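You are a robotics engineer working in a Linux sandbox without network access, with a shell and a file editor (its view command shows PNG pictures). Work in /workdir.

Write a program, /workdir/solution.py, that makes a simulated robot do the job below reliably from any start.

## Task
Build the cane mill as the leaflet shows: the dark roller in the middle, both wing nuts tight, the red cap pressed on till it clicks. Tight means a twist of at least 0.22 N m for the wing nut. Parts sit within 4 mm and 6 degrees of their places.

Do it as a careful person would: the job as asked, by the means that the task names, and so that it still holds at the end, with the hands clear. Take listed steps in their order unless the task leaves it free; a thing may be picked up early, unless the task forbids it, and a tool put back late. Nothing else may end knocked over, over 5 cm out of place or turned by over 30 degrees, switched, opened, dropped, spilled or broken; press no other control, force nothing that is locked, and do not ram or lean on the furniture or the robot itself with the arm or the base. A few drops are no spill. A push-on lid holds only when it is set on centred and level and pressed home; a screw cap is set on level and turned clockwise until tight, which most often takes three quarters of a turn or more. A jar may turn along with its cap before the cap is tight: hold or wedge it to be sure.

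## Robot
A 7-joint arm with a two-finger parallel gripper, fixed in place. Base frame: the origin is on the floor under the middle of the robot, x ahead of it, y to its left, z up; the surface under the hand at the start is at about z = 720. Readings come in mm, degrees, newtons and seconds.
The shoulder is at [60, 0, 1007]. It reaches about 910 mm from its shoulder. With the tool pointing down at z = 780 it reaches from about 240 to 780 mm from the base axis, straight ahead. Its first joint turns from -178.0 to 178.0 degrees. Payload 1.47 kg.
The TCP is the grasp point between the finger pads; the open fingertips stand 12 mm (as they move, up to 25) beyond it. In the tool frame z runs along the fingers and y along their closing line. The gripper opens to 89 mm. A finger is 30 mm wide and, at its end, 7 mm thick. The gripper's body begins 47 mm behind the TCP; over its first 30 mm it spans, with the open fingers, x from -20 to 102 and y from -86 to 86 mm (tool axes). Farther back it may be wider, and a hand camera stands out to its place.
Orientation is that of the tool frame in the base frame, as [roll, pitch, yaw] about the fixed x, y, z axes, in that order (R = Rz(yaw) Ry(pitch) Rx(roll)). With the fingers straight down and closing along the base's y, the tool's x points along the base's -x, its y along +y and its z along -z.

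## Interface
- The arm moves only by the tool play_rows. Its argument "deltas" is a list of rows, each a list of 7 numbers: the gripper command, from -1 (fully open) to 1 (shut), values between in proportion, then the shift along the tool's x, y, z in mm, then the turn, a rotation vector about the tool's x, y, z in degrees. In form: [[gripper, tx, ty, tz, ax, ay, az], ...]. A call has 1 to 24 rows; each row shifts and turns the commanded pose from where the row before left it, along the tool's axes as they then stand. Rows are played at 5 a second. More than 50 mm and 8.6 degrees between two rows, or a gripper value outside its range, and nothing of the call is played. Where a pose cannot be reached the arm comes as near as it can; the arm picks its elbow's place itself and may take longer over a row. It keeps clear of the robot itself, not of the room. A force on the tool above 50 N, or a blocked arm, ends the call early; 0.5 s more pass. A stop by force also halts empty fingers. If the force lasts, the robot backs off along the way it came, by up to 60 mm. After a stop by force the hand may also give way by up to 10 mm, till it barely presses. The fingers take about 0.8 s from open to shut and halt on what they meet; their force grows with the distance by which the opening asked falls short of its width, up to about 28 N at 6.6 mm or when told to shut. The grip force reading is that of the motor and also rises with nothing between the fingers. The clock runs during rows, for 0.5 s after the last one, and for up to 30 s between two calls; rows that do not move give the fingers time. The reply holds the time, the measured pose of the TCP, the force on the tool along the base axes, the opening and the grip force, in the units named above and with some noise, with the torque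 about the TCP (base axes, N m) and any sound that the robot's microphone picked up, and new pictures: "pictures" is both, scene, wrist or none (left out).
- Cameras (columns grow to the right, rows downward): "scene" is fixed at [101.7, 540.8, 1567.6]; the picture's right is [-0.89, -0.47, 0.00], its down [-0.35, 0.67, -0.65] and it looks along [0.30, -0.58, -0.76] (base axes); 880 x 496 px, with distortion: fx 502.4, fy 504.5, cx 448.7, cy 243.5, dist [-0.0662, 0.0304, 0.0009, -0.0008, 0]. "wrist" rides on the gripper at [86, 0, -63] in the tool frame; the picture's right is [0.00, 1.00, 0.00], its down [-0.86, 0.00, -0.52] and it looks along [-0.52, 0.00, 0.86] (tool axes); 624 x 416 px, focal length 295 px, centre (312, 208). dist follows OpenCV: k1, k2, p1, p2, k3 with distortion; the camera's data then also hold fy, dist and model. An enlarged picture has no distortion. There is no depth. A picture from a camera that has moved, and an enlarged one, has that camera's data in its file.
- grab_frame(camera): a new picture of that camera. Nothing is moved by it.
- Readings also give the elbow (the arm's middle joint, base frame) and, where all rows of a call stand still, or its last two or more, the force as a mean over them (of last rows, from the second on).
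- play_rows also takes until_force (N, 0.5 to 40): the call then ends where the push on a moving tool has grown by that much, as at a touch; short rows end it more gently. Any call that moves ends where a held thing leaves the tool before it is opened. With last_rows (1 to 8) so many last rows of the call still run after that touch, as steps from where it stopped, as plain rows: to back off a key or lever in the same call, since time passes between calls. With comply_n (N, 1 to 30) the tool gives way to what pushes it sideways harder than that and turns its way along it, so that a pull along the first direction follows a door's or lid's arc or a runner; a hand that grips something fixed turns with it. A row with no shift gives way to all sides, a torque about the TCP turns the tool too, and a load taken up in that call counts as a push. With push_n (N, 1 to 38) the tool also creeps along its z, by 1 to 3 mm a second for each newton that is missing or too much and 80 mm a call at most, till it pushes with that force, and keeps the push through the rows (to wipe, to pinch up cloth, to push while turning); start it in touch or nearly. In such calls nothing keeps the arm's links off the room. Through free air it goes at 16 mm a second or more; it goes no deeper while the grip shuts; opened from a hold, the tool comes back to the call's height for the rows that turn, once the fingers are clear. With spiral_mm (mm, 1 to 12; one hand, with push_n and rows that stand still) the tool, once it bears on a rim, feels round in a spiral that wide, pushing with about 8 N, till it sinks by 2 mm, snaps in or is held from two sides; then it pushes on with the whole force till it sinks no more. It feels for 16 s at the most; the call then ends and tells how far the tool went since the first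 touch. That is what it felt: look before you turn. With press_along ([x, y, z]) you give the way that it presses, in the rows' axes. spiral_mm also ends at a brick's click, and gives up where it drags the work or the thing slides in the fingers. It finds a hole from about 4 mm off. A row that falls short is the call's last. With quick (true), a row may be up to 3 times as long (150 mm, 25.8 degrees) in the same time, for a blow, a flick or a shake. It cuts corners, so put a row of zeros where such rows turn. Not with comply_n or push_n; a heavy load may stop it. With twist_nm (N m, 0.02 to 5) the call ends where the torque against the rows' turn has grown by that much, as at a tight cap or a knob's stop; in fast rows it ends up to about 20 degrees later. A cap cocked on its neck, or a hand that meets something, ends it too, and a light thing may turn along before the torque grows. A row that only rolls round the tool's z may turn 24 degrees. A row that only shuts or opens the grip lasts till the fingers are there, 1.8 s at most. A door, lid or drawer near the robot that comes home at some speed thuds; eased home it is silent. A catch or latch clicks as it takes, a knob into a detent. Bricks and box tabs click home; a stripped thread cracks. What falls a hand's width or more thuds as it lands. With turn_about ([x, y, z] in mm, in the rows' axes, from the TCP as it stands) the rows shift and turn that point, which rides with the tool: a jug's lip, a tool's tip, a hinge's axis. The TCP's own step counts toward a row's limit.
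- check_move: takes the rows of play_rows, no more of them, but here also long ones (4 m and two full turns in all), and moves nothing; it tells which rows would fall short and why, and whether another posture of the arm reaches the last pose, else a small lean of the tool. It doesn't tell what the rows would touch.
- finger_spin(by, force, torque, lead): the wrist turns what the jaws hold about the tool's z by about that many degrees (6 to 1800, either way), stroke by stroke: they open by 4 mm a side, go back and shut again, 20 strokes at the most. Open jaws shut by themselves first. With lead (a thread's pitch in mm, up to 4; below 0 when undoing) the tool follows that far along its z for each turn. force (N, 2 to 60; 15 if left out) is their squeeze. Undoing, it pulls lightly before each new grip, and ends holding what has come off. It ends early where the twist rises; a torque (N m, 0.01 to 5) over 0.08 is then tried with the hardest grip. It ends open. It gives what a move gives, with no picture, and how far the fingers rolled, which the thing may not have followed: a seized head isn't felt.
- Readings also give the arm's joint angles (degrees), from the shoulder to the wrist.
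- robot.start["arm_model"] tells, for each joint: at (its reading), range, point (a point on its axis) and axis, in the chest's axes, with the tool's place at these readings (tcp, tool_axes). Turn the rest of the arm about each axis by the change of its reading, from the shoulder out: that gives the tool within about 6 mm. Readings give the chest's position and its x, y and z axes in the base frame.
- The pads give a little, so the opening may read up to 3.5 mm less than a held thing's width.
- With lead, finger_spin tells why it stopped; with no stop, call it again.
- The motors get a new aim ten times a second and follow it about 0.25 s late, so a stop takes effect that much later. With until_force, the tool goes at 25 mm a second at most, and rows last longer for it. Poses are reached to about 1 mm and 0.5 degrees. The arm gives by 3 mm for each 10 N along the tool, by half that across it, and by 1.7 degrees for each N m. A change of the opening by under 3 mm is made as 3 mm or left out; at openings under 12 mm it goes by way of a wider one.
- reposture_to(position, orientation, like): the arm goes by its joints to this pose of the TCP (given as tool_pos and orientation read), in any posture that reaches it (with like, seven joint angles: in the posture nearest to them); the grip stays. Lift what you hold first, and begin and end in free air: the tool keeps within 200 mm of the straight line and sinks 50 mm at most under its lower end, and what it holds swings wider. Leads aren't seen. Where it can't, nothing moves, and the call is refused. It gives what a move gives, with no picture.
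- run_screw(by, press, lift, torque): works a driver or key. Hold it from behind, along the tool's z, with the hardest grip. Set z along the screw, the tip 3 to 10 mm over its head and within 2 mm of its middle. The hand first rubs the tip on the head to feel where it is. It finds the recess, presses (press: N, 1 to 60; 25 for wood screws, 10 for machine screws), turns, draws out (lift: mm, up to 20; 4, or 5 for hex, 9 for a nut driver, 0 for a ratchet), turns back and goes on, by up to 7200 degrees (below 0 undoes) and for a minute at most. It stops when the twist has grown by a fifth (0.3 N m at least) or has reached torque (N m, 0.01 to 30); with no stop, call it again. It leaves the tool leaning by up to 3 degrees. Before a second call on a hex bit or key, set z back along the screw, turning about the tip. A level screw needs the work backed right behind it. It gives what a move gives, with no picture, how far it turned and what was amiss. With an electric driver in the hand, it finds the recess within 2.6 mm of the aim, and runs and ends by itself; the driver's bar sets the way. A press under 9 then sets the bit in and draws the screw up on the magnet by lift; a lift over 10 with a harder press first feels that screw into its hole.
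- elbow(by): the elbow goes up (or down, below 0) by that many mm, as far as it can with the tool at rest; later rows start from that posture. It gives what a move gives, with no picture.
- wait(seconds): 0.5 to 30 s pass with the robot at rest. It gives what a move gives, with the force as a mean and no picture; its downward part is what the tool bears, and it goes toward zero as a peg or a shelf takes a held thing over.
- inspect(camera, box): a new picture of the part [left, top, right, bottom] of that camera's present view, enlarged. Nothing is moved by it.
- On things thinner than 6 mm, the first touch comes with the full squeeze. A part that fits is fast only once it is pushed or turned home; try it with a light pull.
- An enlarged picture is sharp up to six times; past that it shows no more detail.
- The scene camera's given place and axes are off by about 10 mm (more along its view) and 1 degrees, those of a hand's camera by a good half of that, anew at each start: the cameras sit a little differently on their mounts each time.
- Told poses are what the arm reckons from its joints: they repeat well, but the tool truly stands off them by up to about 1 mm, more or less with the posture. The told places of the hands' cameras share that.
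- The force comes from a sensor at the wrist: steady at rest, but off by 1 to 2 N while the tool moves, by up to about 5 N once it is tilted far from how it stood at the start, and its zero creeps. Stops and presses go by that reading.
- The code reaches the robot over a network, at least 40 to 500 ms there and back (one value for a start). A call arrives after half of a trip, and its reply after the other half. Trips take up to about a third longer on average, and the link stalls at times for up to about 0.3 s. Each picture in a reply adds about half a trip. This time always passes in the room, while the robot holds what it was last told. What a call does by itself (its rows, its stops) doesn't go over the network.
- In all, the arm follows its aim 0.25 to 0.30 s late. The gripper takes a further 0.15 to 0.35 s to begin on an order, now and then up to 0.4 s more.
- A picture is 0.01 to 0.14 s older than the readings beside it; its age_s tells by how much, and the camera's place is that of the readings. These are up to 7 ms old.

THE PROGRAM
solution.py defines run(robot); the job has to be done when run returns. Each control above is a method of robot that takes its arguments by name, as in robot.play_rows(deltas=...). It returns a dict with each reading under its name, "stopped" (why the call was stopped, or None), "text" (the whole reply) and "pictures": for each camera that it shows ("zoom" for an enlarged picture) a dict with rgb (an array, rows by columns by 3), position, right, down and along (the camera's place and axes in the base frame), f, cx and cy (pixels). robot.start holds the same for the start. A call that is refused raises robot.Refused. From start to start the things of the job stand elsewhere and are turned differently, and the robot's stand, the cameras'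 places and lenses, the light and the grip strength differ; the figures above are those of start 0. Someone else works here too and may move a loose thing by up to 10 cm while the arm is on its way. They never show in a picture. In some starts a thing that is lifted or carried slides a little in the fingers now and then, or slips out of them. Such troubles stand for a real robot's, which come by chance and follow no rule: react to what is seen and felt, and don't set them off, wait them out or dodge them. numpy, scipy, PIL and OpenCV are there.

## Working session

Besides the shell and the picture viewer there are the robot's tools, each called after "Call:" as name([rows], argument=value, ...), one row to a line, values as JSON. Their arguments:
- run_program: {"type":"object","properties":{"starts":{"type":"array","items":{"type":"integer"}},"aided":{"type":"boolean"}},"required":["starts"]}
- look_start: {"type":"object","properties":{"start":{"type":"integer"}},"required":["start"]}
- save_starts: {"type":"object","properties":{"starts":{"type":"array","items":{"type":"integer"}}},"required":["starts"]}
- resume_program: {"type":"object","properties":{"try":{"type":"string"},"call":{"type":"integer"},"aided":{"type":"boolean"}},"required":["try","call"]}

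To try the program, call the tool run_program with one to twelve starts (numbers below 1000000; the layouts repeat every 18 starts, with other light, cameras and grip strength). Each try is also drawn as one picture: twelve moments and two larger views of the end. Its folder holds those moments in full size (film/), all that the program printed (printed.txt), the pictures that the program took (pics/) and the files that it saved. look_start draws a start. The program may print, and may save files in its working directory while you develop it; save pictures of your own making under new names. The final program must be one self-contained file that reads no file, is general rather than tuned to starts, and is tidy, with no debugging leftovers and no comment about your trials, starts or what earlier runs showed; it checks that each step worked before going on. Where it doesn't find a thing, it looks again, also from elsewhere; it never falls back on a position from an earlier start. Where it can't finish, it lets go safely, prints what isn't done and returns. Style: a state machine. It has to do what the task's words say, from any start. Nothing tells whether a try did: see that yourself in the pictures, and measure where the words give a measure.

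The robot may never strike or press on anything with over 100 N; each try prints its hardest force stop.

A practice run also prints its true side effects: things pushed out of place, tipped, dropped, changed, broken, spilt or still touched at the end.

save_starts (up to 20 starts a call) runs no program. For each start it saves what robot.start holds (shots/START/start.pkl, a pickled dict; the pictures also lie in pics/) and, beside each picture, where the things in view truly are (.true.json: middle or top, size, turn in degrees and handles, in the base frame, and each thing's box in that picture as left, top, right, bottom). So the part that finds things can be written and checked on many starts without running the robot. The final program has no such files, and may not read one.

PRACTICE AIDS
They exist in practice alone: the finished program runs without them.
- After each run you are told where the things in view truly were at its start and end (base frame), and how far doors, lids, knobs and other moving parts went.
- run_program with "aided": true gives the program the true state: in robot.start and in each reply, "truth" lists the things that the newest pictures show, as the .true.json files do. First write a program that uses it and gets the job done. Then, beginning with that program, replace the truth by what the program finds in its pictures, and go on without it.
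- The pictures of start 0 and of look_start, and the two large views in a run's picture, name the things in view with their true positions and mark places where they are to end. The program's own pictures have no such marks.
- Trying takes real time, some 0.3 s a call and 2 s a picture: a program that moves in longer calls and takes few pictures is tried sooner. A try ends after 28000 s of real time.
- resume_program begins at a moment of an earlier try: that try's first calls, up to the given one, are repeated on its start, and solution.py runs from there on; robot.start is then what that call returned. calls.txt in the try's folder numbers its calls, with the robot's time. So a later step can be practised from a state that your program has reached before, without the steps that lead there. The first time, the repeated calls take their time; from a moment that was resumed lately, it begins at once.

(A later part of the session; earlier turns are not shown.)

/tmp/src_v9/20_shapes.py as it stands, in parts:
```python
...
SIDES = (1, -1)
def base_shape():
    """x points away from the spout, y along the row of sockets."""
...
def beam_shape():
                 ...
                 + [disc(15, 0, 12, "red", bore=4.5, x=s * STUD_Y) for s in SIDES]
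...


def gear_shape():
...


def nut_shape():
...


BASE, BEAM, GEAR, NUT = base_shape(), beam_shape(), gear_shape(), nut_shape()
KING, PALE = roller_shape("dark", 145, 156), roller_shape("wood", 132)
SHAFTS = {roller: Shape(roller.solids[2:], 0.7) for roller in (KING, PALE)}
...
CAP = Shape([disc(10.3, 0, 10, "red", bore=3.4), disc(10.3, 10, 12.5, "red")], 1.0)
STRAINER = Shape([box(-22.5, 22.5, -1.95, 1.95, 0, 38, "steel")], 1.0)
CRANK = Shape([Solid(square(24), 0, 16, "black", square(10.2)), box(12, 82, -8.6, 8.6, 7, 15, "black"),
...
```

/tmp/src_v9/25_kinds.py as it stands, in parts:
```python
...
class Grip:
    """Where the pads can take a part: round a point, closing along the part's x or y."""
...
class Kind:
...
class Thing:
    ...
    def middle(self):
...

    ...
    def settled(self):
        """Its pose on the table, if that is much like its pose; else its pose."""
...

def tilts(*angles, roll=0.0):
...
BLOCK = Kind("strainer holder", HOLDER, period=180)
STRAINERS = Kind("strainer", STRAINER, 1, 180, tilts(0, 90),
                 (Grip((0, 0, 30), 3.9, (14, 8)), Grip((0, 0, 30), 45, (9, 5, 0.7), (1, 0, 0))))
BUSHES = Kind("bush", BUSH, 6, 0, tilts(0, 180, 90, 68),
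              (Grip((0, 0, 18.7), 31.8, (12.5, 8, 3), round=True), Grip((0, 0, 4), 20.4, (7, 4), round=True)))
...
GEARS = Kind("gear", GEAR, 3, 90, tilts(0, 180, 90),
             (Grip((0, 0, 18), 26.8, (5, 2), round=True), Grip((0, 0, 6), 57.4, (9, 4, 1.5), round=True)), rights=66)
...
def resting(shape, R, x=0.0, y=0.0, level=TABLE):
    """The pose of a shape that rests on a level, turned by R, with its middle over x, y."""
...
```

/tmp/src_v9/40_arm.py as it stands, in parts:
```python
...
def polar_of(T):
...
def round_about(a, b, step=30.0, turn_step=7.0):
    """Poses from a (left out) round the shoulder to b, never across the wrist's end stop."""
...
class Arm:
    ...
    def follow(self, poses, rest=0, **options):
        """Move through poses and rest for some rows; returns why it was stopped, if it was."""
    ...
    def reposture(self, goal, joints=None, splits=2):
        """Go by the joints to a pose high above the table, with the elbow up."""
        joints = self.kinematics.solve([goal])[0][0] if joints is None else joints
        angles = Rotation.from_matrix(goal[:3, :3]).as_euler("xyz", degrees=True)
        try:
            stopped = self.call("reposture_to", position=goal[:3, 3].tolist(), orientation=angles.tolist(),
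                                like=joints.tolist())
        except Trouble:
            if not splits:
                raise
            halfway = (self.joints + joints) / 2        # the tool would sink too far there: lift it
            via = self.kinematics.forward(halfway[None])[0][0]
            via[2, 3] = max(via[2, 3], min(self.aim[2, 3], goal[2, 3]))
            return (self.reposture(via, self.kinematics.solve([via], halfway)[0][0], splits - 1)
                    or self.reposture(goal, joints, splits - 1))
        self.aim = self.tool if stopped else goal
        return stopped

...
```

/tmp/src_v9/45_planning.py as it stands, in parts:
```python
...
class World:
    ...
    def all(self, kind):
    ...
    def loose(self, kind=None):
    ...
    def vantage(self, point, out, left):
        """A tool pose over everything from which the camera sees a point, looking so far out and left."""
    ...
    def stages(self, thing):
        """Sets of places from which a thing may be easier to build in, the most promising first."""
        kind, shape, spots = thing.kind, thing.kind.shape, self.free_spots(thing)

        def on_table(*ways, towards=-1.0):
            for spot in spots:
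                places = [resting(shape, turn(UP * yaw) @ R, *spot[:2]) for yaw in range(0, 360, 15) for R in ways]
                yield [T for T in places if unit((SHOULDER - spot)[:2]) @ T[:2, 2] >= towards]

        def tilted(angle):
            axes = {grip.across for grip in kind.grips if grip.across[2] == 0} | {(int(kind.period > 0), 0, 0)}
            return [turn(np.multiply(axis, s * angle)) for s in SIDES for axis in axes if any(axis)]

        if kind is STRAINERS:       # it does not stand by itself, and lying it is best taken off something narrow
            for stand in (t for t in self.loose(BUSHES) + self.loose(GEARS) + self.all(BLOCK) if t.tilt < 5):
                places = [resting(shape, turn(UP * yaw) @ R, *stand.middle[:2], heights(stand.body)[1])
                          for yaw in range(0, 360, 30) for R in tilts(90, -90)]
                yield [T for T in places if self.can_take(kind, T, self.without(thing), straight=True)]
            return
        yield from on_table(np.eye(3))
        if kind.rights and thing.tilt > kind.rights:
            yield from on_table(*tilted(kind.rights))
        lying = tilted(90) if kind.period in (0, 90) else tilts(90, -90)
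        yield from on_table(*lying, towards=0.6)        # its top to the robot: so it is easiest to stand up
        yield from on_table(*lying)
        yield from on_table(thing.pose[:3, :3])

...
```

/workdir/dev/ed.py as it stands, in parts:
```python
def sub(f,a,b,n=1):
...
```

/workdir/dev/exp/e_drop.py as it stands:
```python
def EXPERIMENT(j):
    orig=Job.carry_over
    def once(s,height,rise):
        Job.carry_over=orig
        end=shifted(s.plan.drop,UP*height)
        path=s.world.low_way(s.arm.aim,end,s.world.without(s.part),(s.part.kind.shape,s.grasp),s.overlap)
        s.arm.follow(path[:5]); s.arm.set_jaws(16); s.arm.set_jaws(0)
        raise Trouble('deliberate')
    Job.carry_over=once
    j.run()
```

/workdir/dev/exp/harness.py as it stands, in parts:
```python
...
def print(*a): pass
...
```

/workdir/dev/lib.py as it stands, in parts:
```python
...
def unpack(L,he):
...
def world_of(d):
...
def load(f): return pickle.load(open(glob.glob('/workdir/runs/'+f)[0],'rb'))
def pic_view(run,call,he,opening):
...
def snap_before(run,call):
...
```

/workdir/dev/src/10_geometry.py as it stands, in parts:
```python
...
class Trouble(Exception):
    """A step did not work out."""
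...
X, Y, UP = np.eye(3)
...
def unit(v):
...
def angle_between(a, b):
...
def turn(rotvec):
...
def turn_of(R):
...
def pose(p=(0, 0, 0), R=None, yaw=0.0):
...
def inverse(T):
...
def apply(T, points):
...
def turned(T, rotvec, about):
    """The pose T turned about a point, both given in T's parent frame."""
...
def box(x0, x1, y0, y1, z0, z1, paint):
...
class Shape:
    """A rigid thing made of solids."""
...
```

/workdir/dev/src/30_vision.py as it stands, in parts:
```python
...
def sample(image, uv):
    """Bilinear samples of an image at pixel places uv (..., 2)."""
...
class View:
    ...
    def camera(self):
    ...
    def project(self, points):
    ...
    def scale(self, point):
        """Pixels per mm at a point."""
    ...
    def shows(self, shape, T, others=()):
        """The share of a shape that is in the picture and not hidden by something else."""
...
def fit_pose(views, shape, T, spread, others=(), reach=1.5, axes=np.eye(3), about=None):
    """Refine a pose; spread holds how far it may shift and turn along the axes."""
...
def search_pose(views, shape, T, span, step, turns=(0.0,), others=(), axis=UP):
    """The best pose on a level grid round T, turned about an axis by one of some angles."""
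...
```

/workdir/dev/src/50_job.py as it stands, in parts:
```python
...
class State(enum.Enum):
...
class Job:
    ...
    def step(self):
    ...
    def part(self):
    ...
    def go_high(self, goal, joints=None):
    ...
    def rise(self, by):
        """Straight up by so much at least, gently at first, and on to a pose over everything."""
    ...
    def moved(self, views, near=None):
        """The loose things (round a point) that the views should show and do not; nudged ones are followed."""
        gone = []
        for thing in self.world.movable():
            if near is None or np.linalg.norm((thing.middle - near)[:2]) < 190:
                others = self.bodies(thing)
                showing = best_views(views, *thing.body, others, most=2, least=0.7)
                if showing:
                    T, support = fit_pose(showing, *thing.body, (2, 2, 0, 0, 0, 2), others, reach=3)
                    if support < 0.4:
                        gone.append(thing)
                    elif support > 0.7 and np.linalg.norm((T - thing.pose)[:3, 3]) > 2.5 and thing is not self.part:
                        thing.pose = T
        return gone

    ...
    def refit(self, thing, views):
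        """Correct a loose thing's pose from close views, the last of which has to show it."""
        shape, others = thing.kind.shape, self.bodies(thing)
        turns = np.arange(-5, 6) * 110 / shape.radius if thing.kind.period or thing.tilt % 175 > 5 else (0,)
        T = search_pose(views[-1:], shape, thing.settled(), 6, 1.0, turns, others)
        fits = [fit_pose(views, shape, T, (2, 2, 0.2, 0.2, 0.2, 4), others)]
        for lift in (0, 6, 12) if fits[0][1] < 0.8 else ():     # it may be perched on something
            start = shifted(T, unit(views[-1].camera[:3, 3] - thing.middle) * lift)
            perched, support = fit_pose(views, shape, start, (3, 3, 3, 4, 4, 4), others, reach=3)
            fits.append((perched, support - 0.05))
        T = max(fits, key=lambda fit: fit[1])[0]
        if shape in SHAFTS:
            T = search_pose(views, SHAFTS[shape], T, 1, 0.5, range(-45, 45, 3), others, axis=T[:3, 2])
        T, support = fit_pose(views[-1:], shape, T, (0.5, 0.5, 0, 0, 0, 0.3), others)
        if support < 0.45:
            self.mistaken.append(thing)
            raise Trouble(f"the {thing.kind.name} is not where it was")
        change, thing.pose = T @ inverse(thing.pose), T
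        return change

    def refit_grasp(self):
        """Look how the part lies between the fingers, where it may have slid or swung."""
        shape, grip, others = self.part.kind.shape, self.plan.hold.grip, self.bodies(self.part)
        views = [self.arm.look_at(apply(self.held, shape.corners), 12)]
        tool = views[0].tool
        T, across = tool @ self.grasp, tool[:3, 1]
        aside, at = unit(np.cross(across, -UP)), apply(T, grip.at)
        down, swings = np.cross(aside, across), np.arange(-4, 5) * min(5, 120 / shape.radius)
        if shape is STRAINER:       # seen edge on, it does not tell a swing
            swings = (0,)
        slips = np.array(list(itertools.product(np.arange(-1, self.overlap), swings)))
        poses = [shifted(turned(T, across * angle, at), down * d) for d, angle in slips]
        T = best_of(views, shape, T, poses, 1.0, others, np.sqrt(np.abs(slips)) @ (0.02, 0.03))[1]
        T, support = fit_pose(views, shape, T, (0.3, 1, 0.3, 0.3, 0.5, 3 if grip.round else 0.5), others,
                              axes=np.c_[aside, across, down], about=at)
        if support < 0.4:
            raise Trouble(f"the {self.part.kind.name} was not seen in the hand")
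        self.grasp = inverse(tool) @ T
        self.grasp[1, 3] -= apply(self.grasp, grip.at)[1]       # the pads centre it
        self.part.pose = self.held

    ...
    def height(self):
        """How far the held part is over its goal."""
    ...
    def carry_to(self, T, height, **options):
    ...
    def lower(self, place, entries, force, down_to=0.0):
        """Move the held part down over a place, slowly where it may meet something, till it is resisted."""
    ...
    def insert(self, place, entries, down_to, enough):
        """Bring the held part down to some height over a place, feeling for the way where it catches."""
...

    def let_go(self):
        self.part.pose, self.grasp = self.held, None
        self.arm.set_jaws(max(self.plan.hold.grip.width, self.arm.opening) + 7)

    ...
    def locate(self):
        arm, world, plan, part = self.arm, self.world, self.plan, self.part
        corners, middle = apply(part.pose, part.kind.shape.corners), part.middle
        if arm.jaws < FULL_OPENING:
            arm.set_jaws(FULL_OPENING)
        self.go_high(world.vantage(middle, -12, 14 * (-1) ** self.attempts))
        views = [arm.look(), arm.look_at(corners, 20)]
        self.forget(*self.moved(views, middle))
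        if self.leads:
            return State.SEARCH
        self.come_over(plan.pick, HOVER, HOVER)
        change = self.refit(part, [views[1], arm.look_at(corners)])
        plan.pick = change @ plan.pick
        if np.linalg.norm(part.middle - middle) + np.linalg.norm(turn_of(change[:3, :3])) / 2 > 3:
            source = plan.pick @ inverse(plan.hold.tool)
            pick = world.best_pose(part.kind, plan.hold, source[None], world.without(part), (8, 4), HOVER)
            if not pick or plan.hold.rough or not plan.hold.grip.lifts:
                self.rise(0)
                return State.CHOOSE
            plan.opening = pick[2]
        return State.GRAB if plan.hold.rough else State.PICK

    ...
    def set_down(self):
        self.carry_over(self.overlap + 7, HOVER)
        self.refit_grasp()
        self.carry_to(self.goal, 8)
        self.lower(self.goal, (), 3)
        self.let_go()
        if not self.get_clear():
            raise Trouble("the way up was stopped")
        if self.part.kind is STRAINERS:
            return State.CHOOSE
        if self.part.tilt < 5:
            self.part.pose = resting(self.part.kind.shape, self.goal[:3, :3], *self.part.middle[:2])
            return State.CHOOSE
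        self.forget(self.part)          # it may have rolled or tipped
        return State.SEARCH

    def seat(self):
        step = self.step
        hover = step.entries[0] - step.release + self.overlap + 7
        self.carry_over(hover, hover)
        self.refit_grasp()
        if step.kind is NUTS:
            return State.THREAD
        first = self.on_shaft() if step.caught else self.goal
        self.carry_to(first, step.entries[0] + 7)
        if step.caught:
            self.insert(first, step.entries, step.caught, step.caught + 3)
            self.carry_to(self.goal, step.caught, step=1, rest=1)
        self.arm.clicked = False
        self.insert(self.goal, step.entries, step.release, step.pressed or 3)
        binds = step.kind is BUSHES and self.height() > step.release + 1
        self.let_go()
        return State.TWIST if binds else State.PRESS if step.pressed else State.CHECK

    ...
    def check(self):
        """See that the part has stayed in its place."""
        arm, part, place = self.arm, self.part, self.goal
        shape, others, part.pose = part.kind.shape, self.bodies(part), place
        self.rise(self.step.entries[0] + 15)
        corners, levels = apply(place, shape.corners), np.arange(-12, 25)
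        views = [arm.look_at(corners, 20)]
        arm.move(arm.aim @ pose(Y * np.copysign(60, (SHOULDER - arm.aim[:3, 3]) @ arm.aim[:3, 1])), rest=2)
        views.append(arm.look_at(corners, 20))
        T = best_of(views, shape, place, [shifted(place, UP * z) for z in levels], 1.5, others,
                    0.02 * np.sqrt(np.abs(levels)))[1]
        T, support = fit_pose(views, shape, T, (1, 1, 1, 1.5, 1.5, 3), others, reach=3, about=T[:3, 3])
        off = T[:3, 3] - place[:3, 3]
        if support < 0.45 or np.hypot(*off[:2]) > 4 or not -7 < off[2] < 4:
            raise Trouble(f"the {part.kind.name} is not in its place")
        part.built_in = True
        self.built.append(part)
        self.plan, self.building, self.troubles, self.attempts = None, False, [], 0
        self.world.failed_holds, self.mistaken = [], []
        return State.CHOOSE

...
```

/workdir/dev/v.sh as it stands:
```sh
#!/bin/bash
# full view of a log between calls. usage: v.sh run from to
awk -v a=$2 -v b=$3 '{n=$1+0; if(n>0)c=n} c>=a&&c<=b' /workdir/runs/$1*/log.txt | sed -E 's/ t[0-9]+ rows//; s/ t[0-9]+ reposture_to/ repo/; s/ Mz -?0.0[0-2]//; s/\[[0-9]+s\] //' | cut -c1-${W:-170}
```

```bash
cd /workdir/dev; cat > /tmp/t.py <<'E'
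from lib import *
d=snap_before('042_start100',70); w=world_of(d); s=w.all(STRAINERS)[0]
V=unpack(load('042_start100/sweep1.pkl'),d['he'])
best=max((v for v in V if v.shows(*s.body)>0.95),key=lambda v:abs(unit(v.camera[:3,3]-s.middle)@s.pose[:3,1])*v.scale(s.middle))
u=best.project(s.middle[None])[0].astype(int); c=best.rgb[max(u[1]-50,0):u[1]+50,max(u[0]-65,0):u[0]+65]
c=cv2.resize(c,None,fx=3,fy=3,interpolation=cv2.INTER_CUBIC)
# rectified flat strainer
v=pic_view('042_start100',133,d['he'],88.8)
d2=snap_before('042_start100',133); w2=world_of(d2); s2=w2.all(STRAINERS)[0]; print(s2.middle,s2.tilt)
T=resting(STRAINER,s2.settled()[:3,:3],*s2.middle[:2],743.0)
T=search_pose([v],STRAINER,T,6,1.0,range(-6,7,2)); T,sup=fit_pose([v],STRAINER,T,(2,2,2,0.2,0.2,4)); print(sup,apply(T,STRAINER.middle))
side=1.95*np.sign(T[2,1]); x,z=np.meshgrid(np.arange(-25,25,.125),np.arange(40,-2,-.125))
r=sample(v.rgb,v.project(apply(T,np.stack([x,np.full_like(x,side),z],-1).reshape(-1,3))).reshape(*x.shape,2))
g=r.astype(float).mean(2)
for zz in (10,28):
    row=g[int((40-zz)*8)]; dr=np.abs(np.diff(row)); pk=[i for i in range(1,len(dr)-1) if dr[i]>3 and dr[i]>=dr[i-1] and dr[i]>dr[i+1]]; print(zz,np.array(pk)/8-25+.06)
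col=g[:,200]; dr=np.abs(np.diff(col)); print(40-np.array([i for i in range(1,len(dr)-1) if dr[i]>3 and dr[i]>=dr[i-1] and dr[i]>dr[i+1]])/8)
H=max(c.shape[0],r.shape[0]); cv2.imwrite('/tmp/a.png',np.hstack([np.pad(a,((0,H-a.shape[0]),(0,0),(0,0))) for a in (c,r)])[...,::-1])
E
PYTHONPATH=. python /tmp/t.py
```

```text
Traceback (most recent call last):
  File "/tmp/t.py", line 1, in <module>
    from lib import *
  File "/workdir/dev/lib.py", line 2, in <module>
    import tk,pickle,json,time,glob,os; G=tk.load(50); globals().update(G)
                                          ~~~~~~~^^^^
  File "/workdir/dev/tk.py", line 7, in load
    if int(os.path.basename(f)[:2])<=upto: exec(compile(open(f).read(),f,'exec'),g)
                                           ~~~~^^^^^^^^^^^^^^^^^^^^^^^^^^^^^^^^^^^^
  File "/workdir/dev/src/10_geometry.py", line 16, in <module>
    import cv2
ModuleNotFoundError: No module named 'cv2'
```

View /tmp/a.png

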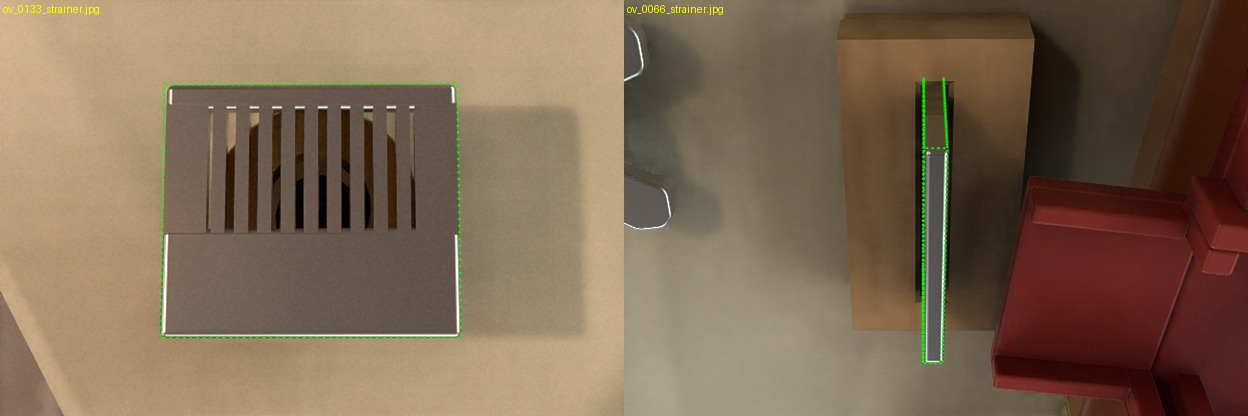

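```bash
cd /workdir/dev; cp /tmp/t.py t_.py; python t_.py
```

```text
[232.  361.4 745.9] 90.0526650390393
0.9640408158302307 [231.9 361.2 741.7]
10 [-22.6 -15.9 -15.7 -15.3 -13.2 -12.8 -12.4 -11.8  -9.6  -9.2  -8.2  -6.1  -5.1  -4.7  -2.4  -1.1   1.1   2.4   4.7   6.1   8.2   9.6  11.8  13.2  15.3  15.9  16.2  21.7
  22.3  22.7  23.1]
28 [-24.7 -22.7 -22.4 -22.2 -21.9  18.3  19.2  21.9  22.3]
[38.5 38.2 38.  37.1 23.1 22.9  0. ]
```

View /tmp/a.png

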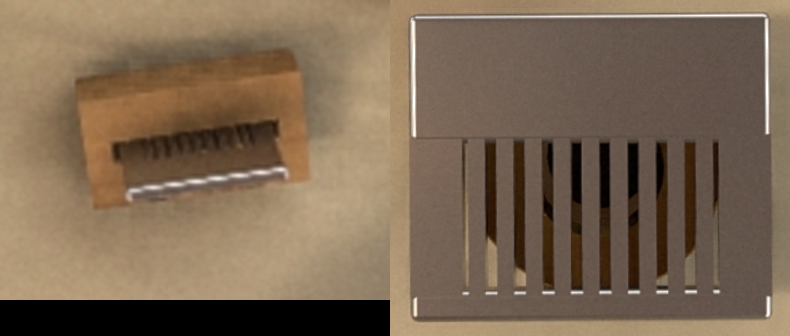

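```bash
cd /workdir/dev; cat > t_.py <<'E'
from lib import *
def grille(p,w,z0=3,z1=23,t=1.95):
    xs=(np.arange(10)-4.5)*p
    return Shape([box(-22.5,22.5,-t,t,0,z0,'steel'),box(-22.5,22.5,-t,t,z1,38,'steel')]
      +[box(a,b,-t,t,z0,z1,'steel') for a,b in zip([-22.5,*xs+w/2],[*xs-w/2,22.5])],1.0)
for run,call in (('042_start100',133),('042_start91',109),('042_start91',116),('042_start99',110)):
    d=snap_before(run,call); w=world_of(d); s=w.all(STRAINERS)[0]
    v=pic_view(run,call,d['he'],88.8)
    T=resting(STRAINER,turn(unit(np.cross(s.pose[:3,2],UP))*(s.tilt-90))@s.pose[:3,:3],*s.middle[:2],743.0)
    T=search_pose([v],STRAINER,T,6,1.0,range(-6,7,2)); T,sup=fit_pose([v],STRAINER,T,(2,2,0,0.2,0.2,4))
    side=1.95*np.sign(T[2,1]); x,z=np.meshgrid(np.arange(-25,25,.05),np.arange(40,-2,-.05))
    r=sample(v.rgb,v.project(apply(T,np.stack([x,np.full_like(x,side),z],-1).reshape(-1,3))).reshape(*x.shape,2))
    g=cv2.GaussianBlur(r.astype(float).mean(2),(0,0),2)
    print(run,call,round(sup,2),apply(T,STRAINER.middle),'cam',apply(inverse(T),v.camera[:3,3]))
    for zz in (8,30):
        row=g[int((40-zz)*20)-20:int((40-zz)*20)+20].mean(0); dr=np.abs(np.diff(row)); pk=[i for i in range(1,len(dr)-1) if dr[i]>0.2*dr.max() and dr[i]>=dr[i-1] and dr[i]>dr[i+1]]; print(' ',zz,np.round(np.array(pk)/20-25+.025,1).tolist())
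    for p in (3.45,3.5,3.55):
        G=grille(p,1.4); print('  ',p,[(round(f[1],2),apply(f[0],G.middle).round(1).tolist(),round(angle_between(f[0][:3,2],UP),1)) for f in (fit_pose([v],G,F,(2,2,3,3,3,1),reach=0.8) for F in (T,turned(T,T[:3,1]*180,apply(T,G.middle))))])
E
python t_.py
```

```text
042_start100 133 0.76 [231.9 360.9 745. ] cam [  6.6 209.4  37.4]
  8 [-22.3, -15.5, -15.1, -13.0, -12.7, -11.6, -9.5, -8.1, -6.0, -4.6, -2.5, -1.1, 1.0, 2.4, 4.6, 5.9, 8.1, 9.4, 11.5, 12.8, 15.0, 15.6, 22.2]
  30 [-22.0, -21.5, 21.6, 22.0]
   3.45 [(0.87, [231.8, 360.9, 743.9], 88.0), (0.51, [231.8, 361.0, 743.2], 90.7)]
   3.5 [(0.88, [231.8, 361.0, 743.3], 89.1), (0.52, [231.8, 361.0, 743.0], 90.3)]
   3.55 [(0.85, [231.8, 361.0, 742.4], 90.2), (0.51, [231.8, 361.0, 742.5], 89.2)]
042_start91 109 0.85 [376.7 106.6 745. ] cam [ -3.8 216.7  29.9]
  8 [-21.9, -21.5, 21.6, 22.0]
  30 [-22.4, -15.7, -15.2, -12.9, -12.3, -11.7, -9.5, -8.2, -6.0, -4.6, -2.5, -1.2, 1.0, 2.4, 4.5, 5.9, 8.0, 9.4, 12.6, 12.9, 22.2]
   3.45 [(0.51, [376.7, 106.6, 743.4], 89.7), (0.87, [376.7, 106.6, 744.0], 91.7)]
   3.5 [(0.52, [376.7, 106.6, 743.2], 89.7), (0.85, [376.7, 106.6, 743.5], 91.1)]
   3.55 [(0.51, [376.7, 106.6, 742.9], 89.9), (0.86, [376.7, 106.6, 742.6], 89.4)]
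042_start91 116 0.85 [376.9 106.7 745. ] cam [ -2.7 220.4  38.4]
  8 [-22.4, -22.0, -21.6, 21.6, 22.0]
  30 [-22.4, -15.7, -15.2, -13.1, -12.9, -12.3, -11.7, -9.5, -8.2, -6.0, -4.6, -2.5, -1.2, 1.0, 2.4, 4.5, 5.9, 8.1, 9.4, 12.7, 13.0, 15.5, 15.8, 22.3]
   3.45 [(0.53, [376.9, 106.8, 743.4], 89.9), (0.89, [376.9, 106.8, 743.7], 90.2)]
   3.5 [(0.53, [376.9, 106.8, 743.3], 90.0), (0.87, [376.9, 106.8, 743.5], 90.2)]
   3.55 [(0.53, [376.9, 106.8, 743.1], 90.0), (0.88, [376.9, 106.8, 742.9], 89.4)]
042_start99 110 0.95 [325.5 528.9 745. ] cam [   4.2 -198.6   34.6]
  8 [-22.3, 21.7, 22.1]
  30 [-22.3, -15.5, -15.2, -12.8, -11.6, -9.5, -8.2, -6.0, -4.6, -2.5, -1.1, 1.0, 2.4, 4.6, 5.9, 8.0, 9.4, 11.6, 12.9, 15.1, 15.5, 22.3]
   3.45 [(0.47, [325.4, 529.0, 743.4], 89.6), (0.93, [325.5, 529.0, 744.1], 91.5)]
   3.5 [(0.48, [325.4, 529.0, 743.4], 89.7), (0.91, [325.5, 529.0, 743.8], 90.9)]
   3.55 [(0.48, [325.4, 529.0, 743.1], 90.0), (0.9, [325.4, 529.0, 743.1], 89.5)]
```

```bash
cd /workdir/dev; python - <<'E'
from ed import *
sub('20_shapes.py','''BASE, BEAM, GEAR, NUT = base_shape(), beam_shape(), gear_shape(), nut_shape()
''','''def grille_shape():
    """The strainer as it shows from close by, with the slits near its foot."""
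    bars = [(3.5 * k - 1.05, 3.5 * k + 1.05) for k in range(-4, 5)] + [(s * 15.55, s * 22.3) for s in SIDES]
    return Shape([box(-22.3, 22.3, -1.95, 1.95, *levels, "steel") for levels in ((0, 3), (23, 38))]
                 + [box(*bar, -1.95, 1.95, 3, 23, "steel") for bar in bars], 1.0)


BASE, BEAM, GEAR, NUT = base_shape(), beam_shape(), gear_shape(), nut_shape()
''')
sub('20_shapes.py','''STRAINER = Shape([box(-22.5, 22.5, -1.95, 1.95, 0, 38, "steel")], 1.0)''','''STRAINER, GRILLE = Shape([box(-22.3, 22.3, -1.95, 1.95, 0, 38, "steel")], 1.0), grille_shape()''')
sub('25_kinds.py','Grip((0, 0, 30), 45, (9, 5, 0.7), (1, 0, 0))','Grip((0, 0, 30), 44.6, (9, 5, 0.7), (1, 0, 0))')
sub('40_arm.py','''            if not splits:
                raise
''','''            if not splits:
                return self.follow(round_about(self.aim, goal), rest=1)
''')
sub('45_planning.py','''            for stand in (t for t in self.loose(BUSHES) + self.loose(GEARS) + self.all(BLOCK) if t.tilt < 5):
''','''            stands = [t for t in self.loose(BUSHES) + self.loose(GEARS) + self.all(BLOCK)
                      if t.tilt < 5 and np.linalg.norm((t.middle - thing.middle)[:2]) > 30]
            for stand in sorted(stands, key=lambda t: abs(polar_of(t.pose)[1] - 540)):
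''')
sub('50_job.py','''        if shape in SHAFTS:
            T = search_pose(views, SHAFTS[shape], T, 1, 0.5, range(-45, 45, 3), others, axis=T[:3, 2])
''','''        if shape in SHAFTS:
            T = search_pose(views, SHAFTS[shape], T, 1, 0.5, range(-45, 45, 3), others, axis=T[:3, 2])
        if shape is STRAINER and thing.tilt > 20:       # only its slits tell its foot from its top
            ways = T, turned(T, T[:3, 1] * 180, apply(T, shape.middle))
            T = max((fit_pose(views, GRILLE, way, (1, 1, 2, 2, 2, 1), others, reach=0.8) for way in ways),
                    key=lambda fit: fit[1])[0]
''')
sub('50_job.py','''        if shape is STRAINER:       # seen edge on, it does not tell a swing
            swings = (0,)
''','''        if shape is STRAINER:       # seen edge on or face on, it tells little of a swing
            swings = (0,)
''')
sub('50_job.py','''        if support < 0.4:
            raise Trouble(f"the {self.part.kind.name} was not seen in the hand")
''','''        if support < 0.4:
            raise Trouble(f"the {self.part.kind.name} was not seen in the hand")
        if grip is STRAINER_EDGES:
            T = fit_pose(views, GRILLE, T, (1.5, 1, 1.5, 0.3, 4, 0.5), others, 0.8, np.c_[aside, across, down], at)[0]
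''')
sub('25_kinds.py','''STRAINERS = Kind("strainer", STRAINER, 1, 180, tilts(0, 90),
                 (Grip((0, 0, 30), 3.9, (14, 8)), Grip((0, 0, 30), 44.6, (9, 5, 0.7), (1, 0, 0))))
''','''STRAINER_EDGES = Grip((0, 0, 30), 44.6, (9, 5, 0.7), (1, 0, 0))
STRAINERS = Kind("strainer", STRAINER, 1, 180, tilts(0, 90), (Grip((0, 0, 30), 3.9, (14, 8)), STRAINER_EDGES))
''')
sub('50_job.py','''    def let_go(self):
''','''    def tap_in(self):
        """Tap across the slot till the held part enters it, and return that place; dragged, it would swing."""
        entry = self.step.entries[0]
        for across, along in sorted(itertools.product(range(-4, 5), (0, 1, -1)),
                                    key=lambda tap: abs(tap[0]) + 3.5 * abs(tap[1])):
            place = self.goal @ pose((along, across, 0))
            self.carry_to(place, entry + 2.5, step=4, rest=1)
            self.lower(place, (entry,), 3, entry - 7)
            if self.height() < entry - 5:
                return place
        raise Trouble(f"the {self.part.kind.name} did not find its slot")

    def let_go(self):
''')
sub('50_job.py','''        self.arm.clicked = False
        self.insert(self.goal, step.entries, step.release, step.pressed or 3)
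''','''        place = self.tap_in() if self.plan.hold.grip is STRAINER_EDGES else self.goal
        self.arm.clicked = False
        self.insert(place, step.entries, step.release, step.pressed or 3)
''')
sub('50_job.py','''        self.rise(self.step.entries[0] + 15)
''','''        self.rise(self.step.entries[0] + 15)
        if angle_between(arm.aim[:3, 2], -UP) > 25:     # the camera would look past the part
            self.go_high(self.world.vantage(part.middle, -12, 14))
''')
sub('50_job.py','''        if np.linalg.norm(part.middle - middle) + np.linalg.norm(turn_of(change[:3, :3])) / 2 > 3:
''','''        swing = np.linalg.norm(turn_of(change[:3, :3]))
        if np.linalg.norm(part.middle - middle) + swing / 2 > 3:
''')
sub('50_job.py','''            if not pick or plan.hold.rough or not plan.hold.grip.lifts:''','''            if not pick or swing > 90 or plan.hold.rough or not plan.hold.grip.lifts:''')
sub('50_job.py','''        if self.part.kind is STRAINERS:
            return State.CHOOSE
''','''        if self.part.kind is STRAINERS:
            self.part.pose = pose((*self.part.pose[:2, 3], self.goal[2, 3]), self.goal[:3, :3])
            return State.CHOOSE
''')
E
sed -i 's/s.arm.follow(path\[:5\])/s.arm.follow(path[:7])/' exp/e_drop.py; python dbuild.py 1 - exp/e_drop.py
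```

```text
2459 lines
```

Call:
run_program(starts=[90,91,99,100])

```text
start 90: the program ran to its end; ended at 389 s after 228 calls; force stops 0; side effects: none; picture: runs/043_start90/film.png
truly, at the start (base frame, mm): pale roller middle [516.0, 271.0, 786.0], turned 123.0 degrees; brass bush middle [480.0, 371.0, 731.0], turned 58.0 degrees; brass bush middle [491.0, 115.0, 731.0], turned 29.0 degrees; brass bush middle [407.0, 152.0, 731.0], turned 77.0 degrees; black pillar middle [373.0, -313.0, 757.0], turned 19.0 degrees; brass bush middle [347.0, 184.0, 731.0], turned -88.0 degrees; brass bush middle [466.0, 187.0, 731.0], turned 78.0 degrees; brass bush middle [411.0, 220.0, 731.0], turned -63.0 degrees; dark king roller middle [695.0, 15.0, 798.0], turned -158.0 degrees; red head beam middle [459.0, -288.0, 726.0], turned -99.0 degrees; yellow gear middle [683.0, -197.0, 731.0], turned 127.0 degrees; yellow gear middle [366.0, -419.0, 731.0], turned -114.0 degrees; black pillar middle [552.0, -520.0, 757.0], turned -103.0 degrees; yellow gear middle [467.0, -525.0, 731.0], turned 37.0 degrees; mill crank middle [344.0, -206.0, 751.0], turned 36.0 degrees; juice strainer middle [440.0, 26.0, 744.0], turned -116.0 degrees
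truly, at the end (base frame, mm): pale roller middle [516.0, 271.0, 786.0], turned 123.0 degrees; brass bush middle [480.0, 371.0, 731.0], turned 58.0 degrees; brass bush middle [491.0, 115.0, 731.0], turned 29.0 degrees; brass bush middle [407.0, 152.0, 731.0], turned 77.0 degrees; black pillar middle [373.0, -313.0, 757.0], turned 19.0 degrees; brass bush middle [347.0, 184.0, 731.0], turned -88.0 degrees; brass bush middle [466.0, 187.0, 731.0], turned 78.0 degrees; brass bush middle [411.0, 220.0, 731.0], turned -63.0 degrees; dark king roller middle [695.0, 15.0, 798.0], turned -158.0 degrees; red head beam middle [459.0, -288.0, 726.0], turned -99.0 degrees; yellow gear middle [683.0, -197.0, 731.0], turned 127.0 degrees; yellow gear middle [366.0, -419.0, 731.0], turned -114.0 degrees; black pillar middle [552.0, -520.0, 757.0], turned -103.0 degrees; yellow gear middle [467.0, -525.0, 731.0], turned 37.0 degrees; mill crank middle [344.0, -206.0, 751.0], turned 36.0 degrees; juice strainer middle [531.0, -81.0, 768.0], turned 89.0 degrees
built 1 calls 228 real 823s cpu 210s

start 91: the program ran to its end; ended at 936 s after 339 calls; force stops 0; side effects: none; picture: runs/043_start91/film.png
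truly, at the start (base frame, mm): pale roller middle [481.0, 379.0, 786.0], turned -72.0 degrees; brass bush middle [416.0, -72.0, 731.0], turned 20.0 degrees; brass bush middle [375.0, 107.0, 731.0], turned 177.0 degrees; brass bush middle [404.0, 198.0, 731.0], turned 102.0 degrees; black pillar middle [556.0, -390.0, 757.0], turned 145.0 degrees; brass bush middle [414.0, 2.0, 731.0], turned -174.0 degrees; brass bush middle [323.0, -10.0, 731.0], turned 11.0 degrees; brass bush middle [430.0, 127.0, 731.0], turned 63.0 degrees; dark king roller middle [748.0, 131.0, 798.0], turned -119.0 degrees; red head beam middle [338.0, -376.0, 726.0], turned -88.0 degrees; yellow gear middle [424.0, -203.0, 731.0], turned 164.0 degrees; yellow gear middle [475.0, -384.0, 731.0], turned -137.0 degrees; black pillar middle [496.0, -509.0, 757.0], turned 18.0 degrees; yellow gear middle [589.0, -631.0, 731.0], turned -173.0 degrees; mill crank middle [371.0, -605.0, 751.0], turned 49.0 degrees; juice strainer middle [319.0, -184.0, 744.0], turned -95.0 degrees
truly, at the end (base frame, mm): pale roller middle [481.0, 379.0, 786.0], turned -72.0 degrees; brass bush middle [457.0, 288.0, 731.0], turned 6.0 degrees; brass bush middle [375.0, 107.0, 731.0], turned 177.0 degrees; brass bush middle [404.0, 198.0, 731.0], turned 102.0 degrees; black pillar middle [556.0, -390.0, 757.0], turned 145.0 degrees; brass bush middle [414.0, 2.0, 731.0], turned -174.0 degrees; brass bush middle [323.0, -10.0, 731.0], turned 11.0 degrees; brass bush middle [430.0, 127.0, 731.0], turned 63.0 degrees; red head beam middle [338.0, -376.0, 726.0], turned -88.0 degrees; yellow gear middle [348.0, 320.0, 731.0], turned -45.0 degrees; yellow gear middle [475.0, -384.0, 731.0], turned -137.0 degrees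; black pillar middle [496.0, -509.0, 757.0], turned 18.0 degrees; yellow gear middle [589.0, -631.0, 731.0], turned -173.0 degrees; mill crank middle [371.0, -605.0, 751.0], turned 49.0 degrees; juice strainer middle [458.0, 288.0, 745.0], turned 30.0 degrees; pale roller middle [517.0, 90.0, 792.0], turned -71.0 degrees
built 0 calls 339 real 2889s cpu 1538s

start 99: the program ran to its end; ended at 179 s after 105 calls; force stops 0; side effects: none; picture: runs/043_start99/film.png
truly, at the start (base frame, mm): pale roller middle [289.0, 623.0, 786.0], turned -110.0 degrees; brass bush middle [751.0, 378.0, 731.0], turned -60.0 degrees; brass bush middle [613.0, 424.0, 731.0], turned 83.0 degrees; brass bush middle [279.0, 312.0, 731.0], turned 161.0 degrees; black pillar middle [714.0, -225.0, 757.0], turned -70.0 degrees; brass bush middle [334.0, 426.0, 731.0], turned -123.0 degrees; brass bush middle [356.0, 296.0, 731.0], turned -86.0 degrees; brass bush middle [326.0, 526.0, 731.0], turned 106.0 degrees; dark king roller middle [640.0, 145.0, 768.0], turned 129.0 degrees; red head beam middle [377.0, -86.0, 726.0], turned 89.0 degrees; yellow gear middle [496.0, -251.0, 731.0], turned 29.0 degrees; yellow gear middle [294.0, -248.0, 731.0], turned 107.0 degrees; black pillar middle [579.0, -44.0, 757.0], turned -109.0 degrees; yellow gear middle [387.0, -278.0, 731.0], turned -52.0 degrees; mill crank middle [467.0, -130.0, 751.0], turned 45.0 degrees; juice strainer middle [375.0, 132.0, 744.0], turned -83.0 degrees
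truly, at the end (base frame, mm): pale roller middle [289.0, 623.0, 786.0], turned -110.0 degrees; brass bush middle [751.0, 378.0, 731.0], turned -60.0 degrees; brass bush middle [613.0, 424.0, 731.0], turned 83.0 degrees; brass bush middle [279.0, 312.0, 731.0], turned 161.0 degrees; black pillar middle [714.0, -225.0, 757.0], turned -70.0 degrees; brass bush middle [334.0, 426.0, 731.0], turned -123.0 degrees; brass bush middle [356.0, 296.0, 731.0], turned -86.0 degrees; brass bush middle [326.0, 526.0, 731.0], turned 106.0 degrees; dark king roller middle [640.0, 145.0, 768.0], turned 129.0 degrees; red head beam middle [377.0, -86.0, 726.0], turned 89.0 degrees; yellow gear middle [496.0, -251.0, 731.0], turned 29.0 degrees; yellow gear middle [294.0, -248.0, 731.0], turned 107.0 degrees; black pillar middle [579.0, -44.0, 757.0], turned -109.0 degrees; yellow gear middle [387.0, -278.0, 731.0], turned -52.0 degrees; mill crank middle [467.0, -130.0, 751.0], turned 45.0 degrees; juice strainer middle [430.0, 120.0, 765.0], turned -90.0 degrees
built 1 calls 105 real 371s cpu 101s

start 100: the program ran to its end; ended at 427 s after 168 calls; force stops 0; side effects: none; picture: runs/043_start100/film.png
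truly, at the start (base frame, mm): pale roller middle [336.0, 527.0, 786.0], turned 45.0 degrees; brass bush middle [343.0, 265.0, 731.0], turned -77.0 degrees; brass bush middle [608.0, 135.0, 731.0], turned -111.0 degrees; brass bush middle [416.0, 355.0, 731.0], turned -136.0 degrees; black pillar middle [303.0, -107.0, 757.0], turned 118.0 degrees; brass bush middle [233.0, 362.0, 731.0], turned -123.0 degrees; brass bush middle [304.0, 112.0, 731.0], turned 28.0 degrees; brass bush middle [405.0, 284.0, 731.0], turned -32.0 degrees; dark king roller middle [387.0, 93.0, 798.0], turned 25.0 degrees; red head beam middle [350.0, -258.0, 726.0], turned 173.0 degrees; yellow gear middle [542.0, -195.0, 731.0], turned -42.0 degrees; yellow gear middle [311.0, -415.0, 731.0], turned 105.0 degrees; black pillar middle [649.0, -272.0, 757.0], turned -109.0 degrees; yellow gear middle [386.0, -48.0, 731.0], turned 95.0 degrees; mill crank middle [461.0, -389.0, 751.0], turned -87.0 degrees; juice strainer middle [298.0, -7.0, 744.0], turned -65.0 degrees
truly, at the end (base frame, mm): pale roller middle [336.0, 527.0, 786.0], turned 45.0 degrees; brass bush middle [343.0, 265.0, 731.0], turned -77.0 degrees; brass bush middle [608.0, 135.0, 731.0], turned -111.0 degrees; brass bush middle [416.0, 355.0, 731.0], turned -136.0 degrees; black pillar middle [303.0, -107.0, 757.0], turned 118.0 degrees; brass bush middle [233.0, 362.0, 731.0], turned -123.0 degrees; brass bush middle [304.0, 112.0, 731.0], turned 28.0 degrees; brass bush middle [405.0, 284.0, 731.0], turned -32.0 degrees; dark king roller middle [539.0, -310.0, 798.0], turned -30.0 degrees; red head beam middle [350.0, -258.0, 726.0], turned 173.0 degrees; yellow gear middle [542.0, -195.0, 731.0], turned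 -42.0 degrees; yellow gear middle [311.0, -415.0, 731.0], turned 105.0 degrees; black pillar middle [649.0, -272.0, 757.0], turned -109.0 degrees; yellow gear middle [328.0, 412.0, 731.0], turned -150.0 degrees; mill crank middle [461.0, -389.0, 751.0], turned -87.0 degrees; juice strainer middle [364.0, -6.0, 722.0], turned -161.0 degrees
built 0 calls 168 real 2441s cpu 1788s
```

```bash
cd /workdir/dev; for s in 90 91 100; do echo "== $s"; grep -E "TROUBLE|plan |found|REFUSED" ../runs/043_start$s/log.txt | sed 's/ missing.*//; s/ to \[/ [/' | cut -c1-150 | tail -n +3 | head -22; done
```

```text
== 90
73 TROUBLE in seat: deliberate
  found [strainer [529.1 -80.2 764.7]@0 s0.60]
  plan strainer [529.1 -80.2 764.7]@0 build=True g0 hc0.0 c1.2 lean 0/0 spin 84/80 [528.7 -80.2 786.3]
97 TROUBLE in pick: the strainer is not between the fingers
  found [strainer [500.6 32.4 746.7]@168 s0.71]
  plan strainer [500.6 32.4 746.7]@168 build=False gROUGH41 hc1.0 c1.0 lean 0/0 spin -161/-161 [500.9 33.5 764.6]
  plan strainer [503.4 34.9 746.4]@8 build=True g0 hc2.4 c4.8 lean 6/10 spin -30/81 [528.7 -77.3 792.1]
138 TROUBLE in check: the strainer is not in its place
  found [strainer [528. -80.4 764.7]@0 s0.85]
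  plan strainer [528. -80.4 764.7]@0 build=True g0 hc2.4 c3.2 lean 0/0 spin 81/80 [528.7 -80.2 792.3]
172 TROUBLE in check: the strainer is not in its place
  found [strainer [529. -85.3 764.4]@2 s0.80]
  plan strainer [529. -85.3 764.4]@2 build=True g1 hc3.6 c3.8 lean 2/0 spin -12/-10 [528.7 -80.2 794.2]
194 TROUBLE in pick: the strainer is not between the fingers
  found [strainer [528.4 -80. 767.8]@4 s0.78]
  plan strainer [528.4 -80. 767.8]@4 build=True g0 hc2.4 c3.0 lean 4/0 spin 78/80 [528.7 -80.2 792.3]
== 91
73 TROUBLE in seat: deliberate
  found [strainer [391.5 -113.6 722.]@90 s0.86]
  plan strainer [391.5 -113.6 722.]@90 build=False g1 hc5.3 c5.6 lean 0/0 spin 97/76 [469.9 -393. 766.7]
  plan gear [424.8 -203.2 731.]@0 build=False g0 hc0.0 c0.1 lean 0/0 spin 76/3 [347.7 319.6 757.9]
  plan bush [416.3 -71.6 731.5]@0 build=False g0 hc0.0 c0.2 lean 0/0 spin -56/6 [456.4 288. 750.9]
  plan wing nut [327.5 -92.4 729.3]@90 build=False g1 hc2.0 c6.4 lean 0/60 spin 2/-18 [394.1 -220.7 748.9]
141 reposture_to REFUSED it found no way there; nothing moved
  found [wing nut [398.6 -223. 732.1]@0 s0.80]
159 TROUBLE in choose: the strainer cannot be taken
  found [strainer [391.7 -113.3 722.]@90 s0.78]
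  plan strainer [391.7 -113.3 722.]@90 build=False g1 hc5.3 c5.6 lean 0/0 spin 97/76 [469.9 -393. 766.7]
177 TROUBLE in choose: the strainer cannot be taken
  found [strainer [391.3 -114.1 722.]@90 s0.82]
  plan strainer [391.3 -114.1 722.]@90 build=False g1 hc5.3 c5.6 lean 0/0 spin 96/76 [469.9 -393. 766.7]
  plan strainer [391.6 -113.7 722.6]@90 build=False g1 hc5.3 c5.6 lean 1/0 spin -80/76 [469.9 -393. 766.7]
  plan strainer [475.9 -384. 744.]@90 build=False g1 hc2.0 c3.1 lean 0/0 spin 76/95 [462.9 278.2 759.4]
  plan strainer [457.9 287.4 745.]@90 build=False g1 hc2.0 c3.4 lean 0/0 spin 95/76 [469.9 -393. 758.4]
  plan strainer [476. -384. 744.]@90 build=False g1 hc2.0 c3.1 lean 0/0 spin 76/95 [462.9 278.2 759.4]
  plan strainer [458.2 287.3 745.]@90 build=False g1 hc2.0 c3.4 lean 0/0 spin 95/76 [469.9 -393. 758.4]
  plan strainer [475.6 -383.8 744.]@90 build=False g1 hc2.0 c3.1 lean 0/0 spin 76/95 [462.9 278.2 759.4]
  plan strainer [457.3 287.5 745.]@90 build=False g1 hc2.0 c3.4 lean 0/0 spin 95/76 [469.9 -393. 758.4]
  plan strainer [475.4 -383.9 744.]@90 build=False g1 hc2.0 c3.1 lean 0/0 spin 76/95 [462.9 278.2 759.4]
== 100
73 TROUBLE in seat: deliberate
  found [strainer [359. -16.7 741.6]@90 s0.81]
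  plan gear [386.5 -47.8 731.]@0 build=False g0 hc0.0 c1.0 lean 0/0 spin 61/12 [326.9 410.9 757.9]
  plan strainer [359. -16.7 741.6]@90 build=False gROUGH40 hc-0.2 c-0.2 lean 0/0 spin 147/147 [358.8 -16.3 759.6]
  found [strainer [363.1 -6. 722.]@90 s0.86]
  plan dark roller [387. 92.9 798.]@0 build=False g0 hc0.0 c0.0 lean 0/0 spin -9/-3 [538. -310.4 853.9]
134 TROUBLE in choose: the strainer cannot be taken
  found [strainer [363.4 -5.9 722.]@90 s0.90]
145 TROUBLE in choose: the strainer cannot be taken
  found [strainer [363.3 -5.8 722.]@90 s0.88]
156 TROUBLE in choose: the strainer cannot be taken
  found [strainer [363. -6. 722.]@90 s0.87]
167 TROUBLE in choose: the strainer cannot be taken
```

```bash
cd /workdir/dev; W=140 ./v.sh 043_start90 124 228 | grep -E "fit|uf: [69]|spiral|TROUB|PICK|w [0-9]\.[0-9]|w 4[0-9]" | grep -vE "3r z0 -> at.*w (19|20|88|60)" | tail -n 42; cd ../runs/043_start90; ls ov_01[1-9]* ov_02*
```

```text
  138 fit strainer s 0.81 d(tool) [1.9 0.6 -6.2] rot [-0.2 -1.8 -0.6]
138 TROUBLE in check: the strainer is not in its place
  155 fit strainer s 0.64 d(tool) [-0.1 0.3 -0.] rot [0.2 -0. -0.4]
  155 fit strainer s 0.67 d(tool) [0.9 0.2 -2.9] rot [-4.1 1.4 -2.1]
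  155 fit strainer s 0.77 d(tool) [0.3 -0.9 -1.6] rot [3.2 -0.7 0.6]
  155 fit strainer s 0.70 d(tool) [-0.4 -0.5 2.4] rot [0.7 -0.4 -1.3]
  155 fit strainer s 0.84 d(tool) [-0.1 0. -0.] rot [-0. -0. 0.2]
155 PICK strainer
  159 3r z0 -> at [528.3 -83.2 799.7] e[0.5 -0.1 0.6] F [0.8 0.1 -0.3] Mz -0.06 w 4.10 
  160 8r z-38 -> part [-50.1 0.3 70.6] yaw 89.9 tilt 0.0 e[-0.6 0.1 0.2] F [-0.1 0.1 -0.8] w 4.10 
  161 fit strainer s 0.88 d(tool) [0. 0.9 -0.] rot [0.2 0.1 0.4]
  162 1r z17 -> part [-49.6 -0.1 54.] yaw 90.2 tilt 0.2 e[-0.3 -0.1 0.3] F [-0.1 0.4 -0.9] w 4.10 
  163 13r z33 {uf: 6} -> part [-49.9 -0.3 53.2] yaw 90.1 tilt 0.2 F [-0.7 0.2 0.1] w 4.10 @2: touch
  164 13r z34 {uf: 9} -> part [-48.9 -0.7 52.4] yaw 90.1 tilt 0.2 F [-0.2 -0.1 -0.8] w 4.10 @3: touch
  165 5r z0 {push_n: 9, spiral_mm: 2.5, press_along: [0.0007224833604165848, -0.0033717727469322898, 0.9999940545654945]} -> part [-49.4 1.1
  166 7r z12 {uf: 6} -> part [-49.1 1.2 32.4] yaw 89.7 tilt 0.5 F [0.1 -0.6 0.6] w 4.10 @2: touch
  167 8r z13 {uf: 9} -> part [-48.5 1.1 32.6] yaw 90.8 tilt 0.2 F [-0.7 -0.3 0.3] w 4.10 @3: touch
  172 fit strainer s 0.81 d(tool) [0.4 0.1 -8.2] rot [-0.5 0.6 -1.]
172 TROUBLE in check: the strainer is not in its place
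  189 fit strainer s 0.62 d(tool) [-2.2 -5.5 0.6] rot [1. -0.7 -2.9]
  189 fit strainer s 0.72 d(tool) [0.4 0.7 -0.] rot [-3.2 2.8 -1.]
  189 fit strainer s 0.63 d(tool) [-0. 0.9 -0.1] rot [-1.9 -1.4 -1.]
  189 fit strainer s 0.55 d(tool) [-1.1 1.4 1.] rot [-4.1 -1.1 -2.]
  189 fit strainer s 0.74 d(tool) [0. 0.3 -0.] rot [0. 0. 0.2]
189 PICK strainer
194 TROUBLE in pick: the strainer is not between the fingers
  211 fit strainer s 0.66 d(tool) [0.1 -5.7 -1.6] rot [-0.2 -0.5 0.3]
  211 fit strainer s 0.83 d(tool) [2. 2. -5.] rot [-2.3 0.7 0.]
  211 fit strainer s 0.76 d(tool) [0. -0.6 -0.4] rot [-1.1 0.7 1.4]
  211 fit strainer s 0.78 d(tool) [-1.4 -0.9 3.2] rot [-3.2 -1. -0.3]
  211 fit strainer s 0.91 d(tool) [-0. -0. 0.] rot [0. 0. 0.2]
211 PICK strainer
  215 3r z0 -> at [528.4 -75.6 801.2] e[-0.6 -0.3 0.1] F [-0.3 0.2 -0.2] w 4.10 
  216 8r z-36 -> part [-49.7 0.1 70.6] yaw 90.1 tilt 0.2 e[-0. -0.1 -0.] F [-0.2 0.3 -0.7] w 4.10 
  217 fit strainer s 0.93 d(tool) [0.5 1. 0.4] rot [0.1 0.2 -0.1]
  218 1r z17 -> part [-49.9 -0.3 54.1] yaw 90.2 tilt 0.4 e[-0.3 -0. 0.4] F [-0.3 0.1 1.1] w 4.10 
  219 13r z33 {uf: 6} -> part [-50.1 -0.1 54.] yaw 90.2 tilt 0.3 F [-0.6 0.2 0.4] w 4.10 @2: touch
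  220 14r z34 {uf: 9} -> part [-49. -0.1 53.8] yaw 90.2 tilt 0.3 F [-0.7 0.1 0.6] w 4.10 @3: touch
  221 5r z0 {push_n: 9, spiral_mm: 2.5, press_along: [0.0028718024796869825, -0.0013643903417135416, 0.9999949455819828]} -> part [-48.8 4.9
  222 8r z13 {uf: 6} -> part [-48. 4.3 34.6] yaw 90.1 tilt 0.5 F [-0.7 0.3 0.8] w 4.10 @2: touch
  223 9r z14 {uf: 9} -> part [-47.7 3.9 35.] yaw 89.2 tilt 1.3 F [-0.8 0. 0.] w 4.10 @3: touch
  228 fit strainer s 0.66 d(tool) [0.2 -0.6 5.] rot [-0.8 -0.1 0.6]
ov_0114_strainer.jpg
ov_0114_x.jpg
ov_0121_strainer.jpg
ov_0128_strainer.jpg
ov_0138_strainer.jpg
ov_0155_strainer.jpg
ov_0161_strainer.jpg
ov_0172_strainer.jpg
ov_0189_strainer.jpg
ov_0211_strainer.jpg
ov_0217_strainer.jpg
ov_0228_strainer.jpg
```

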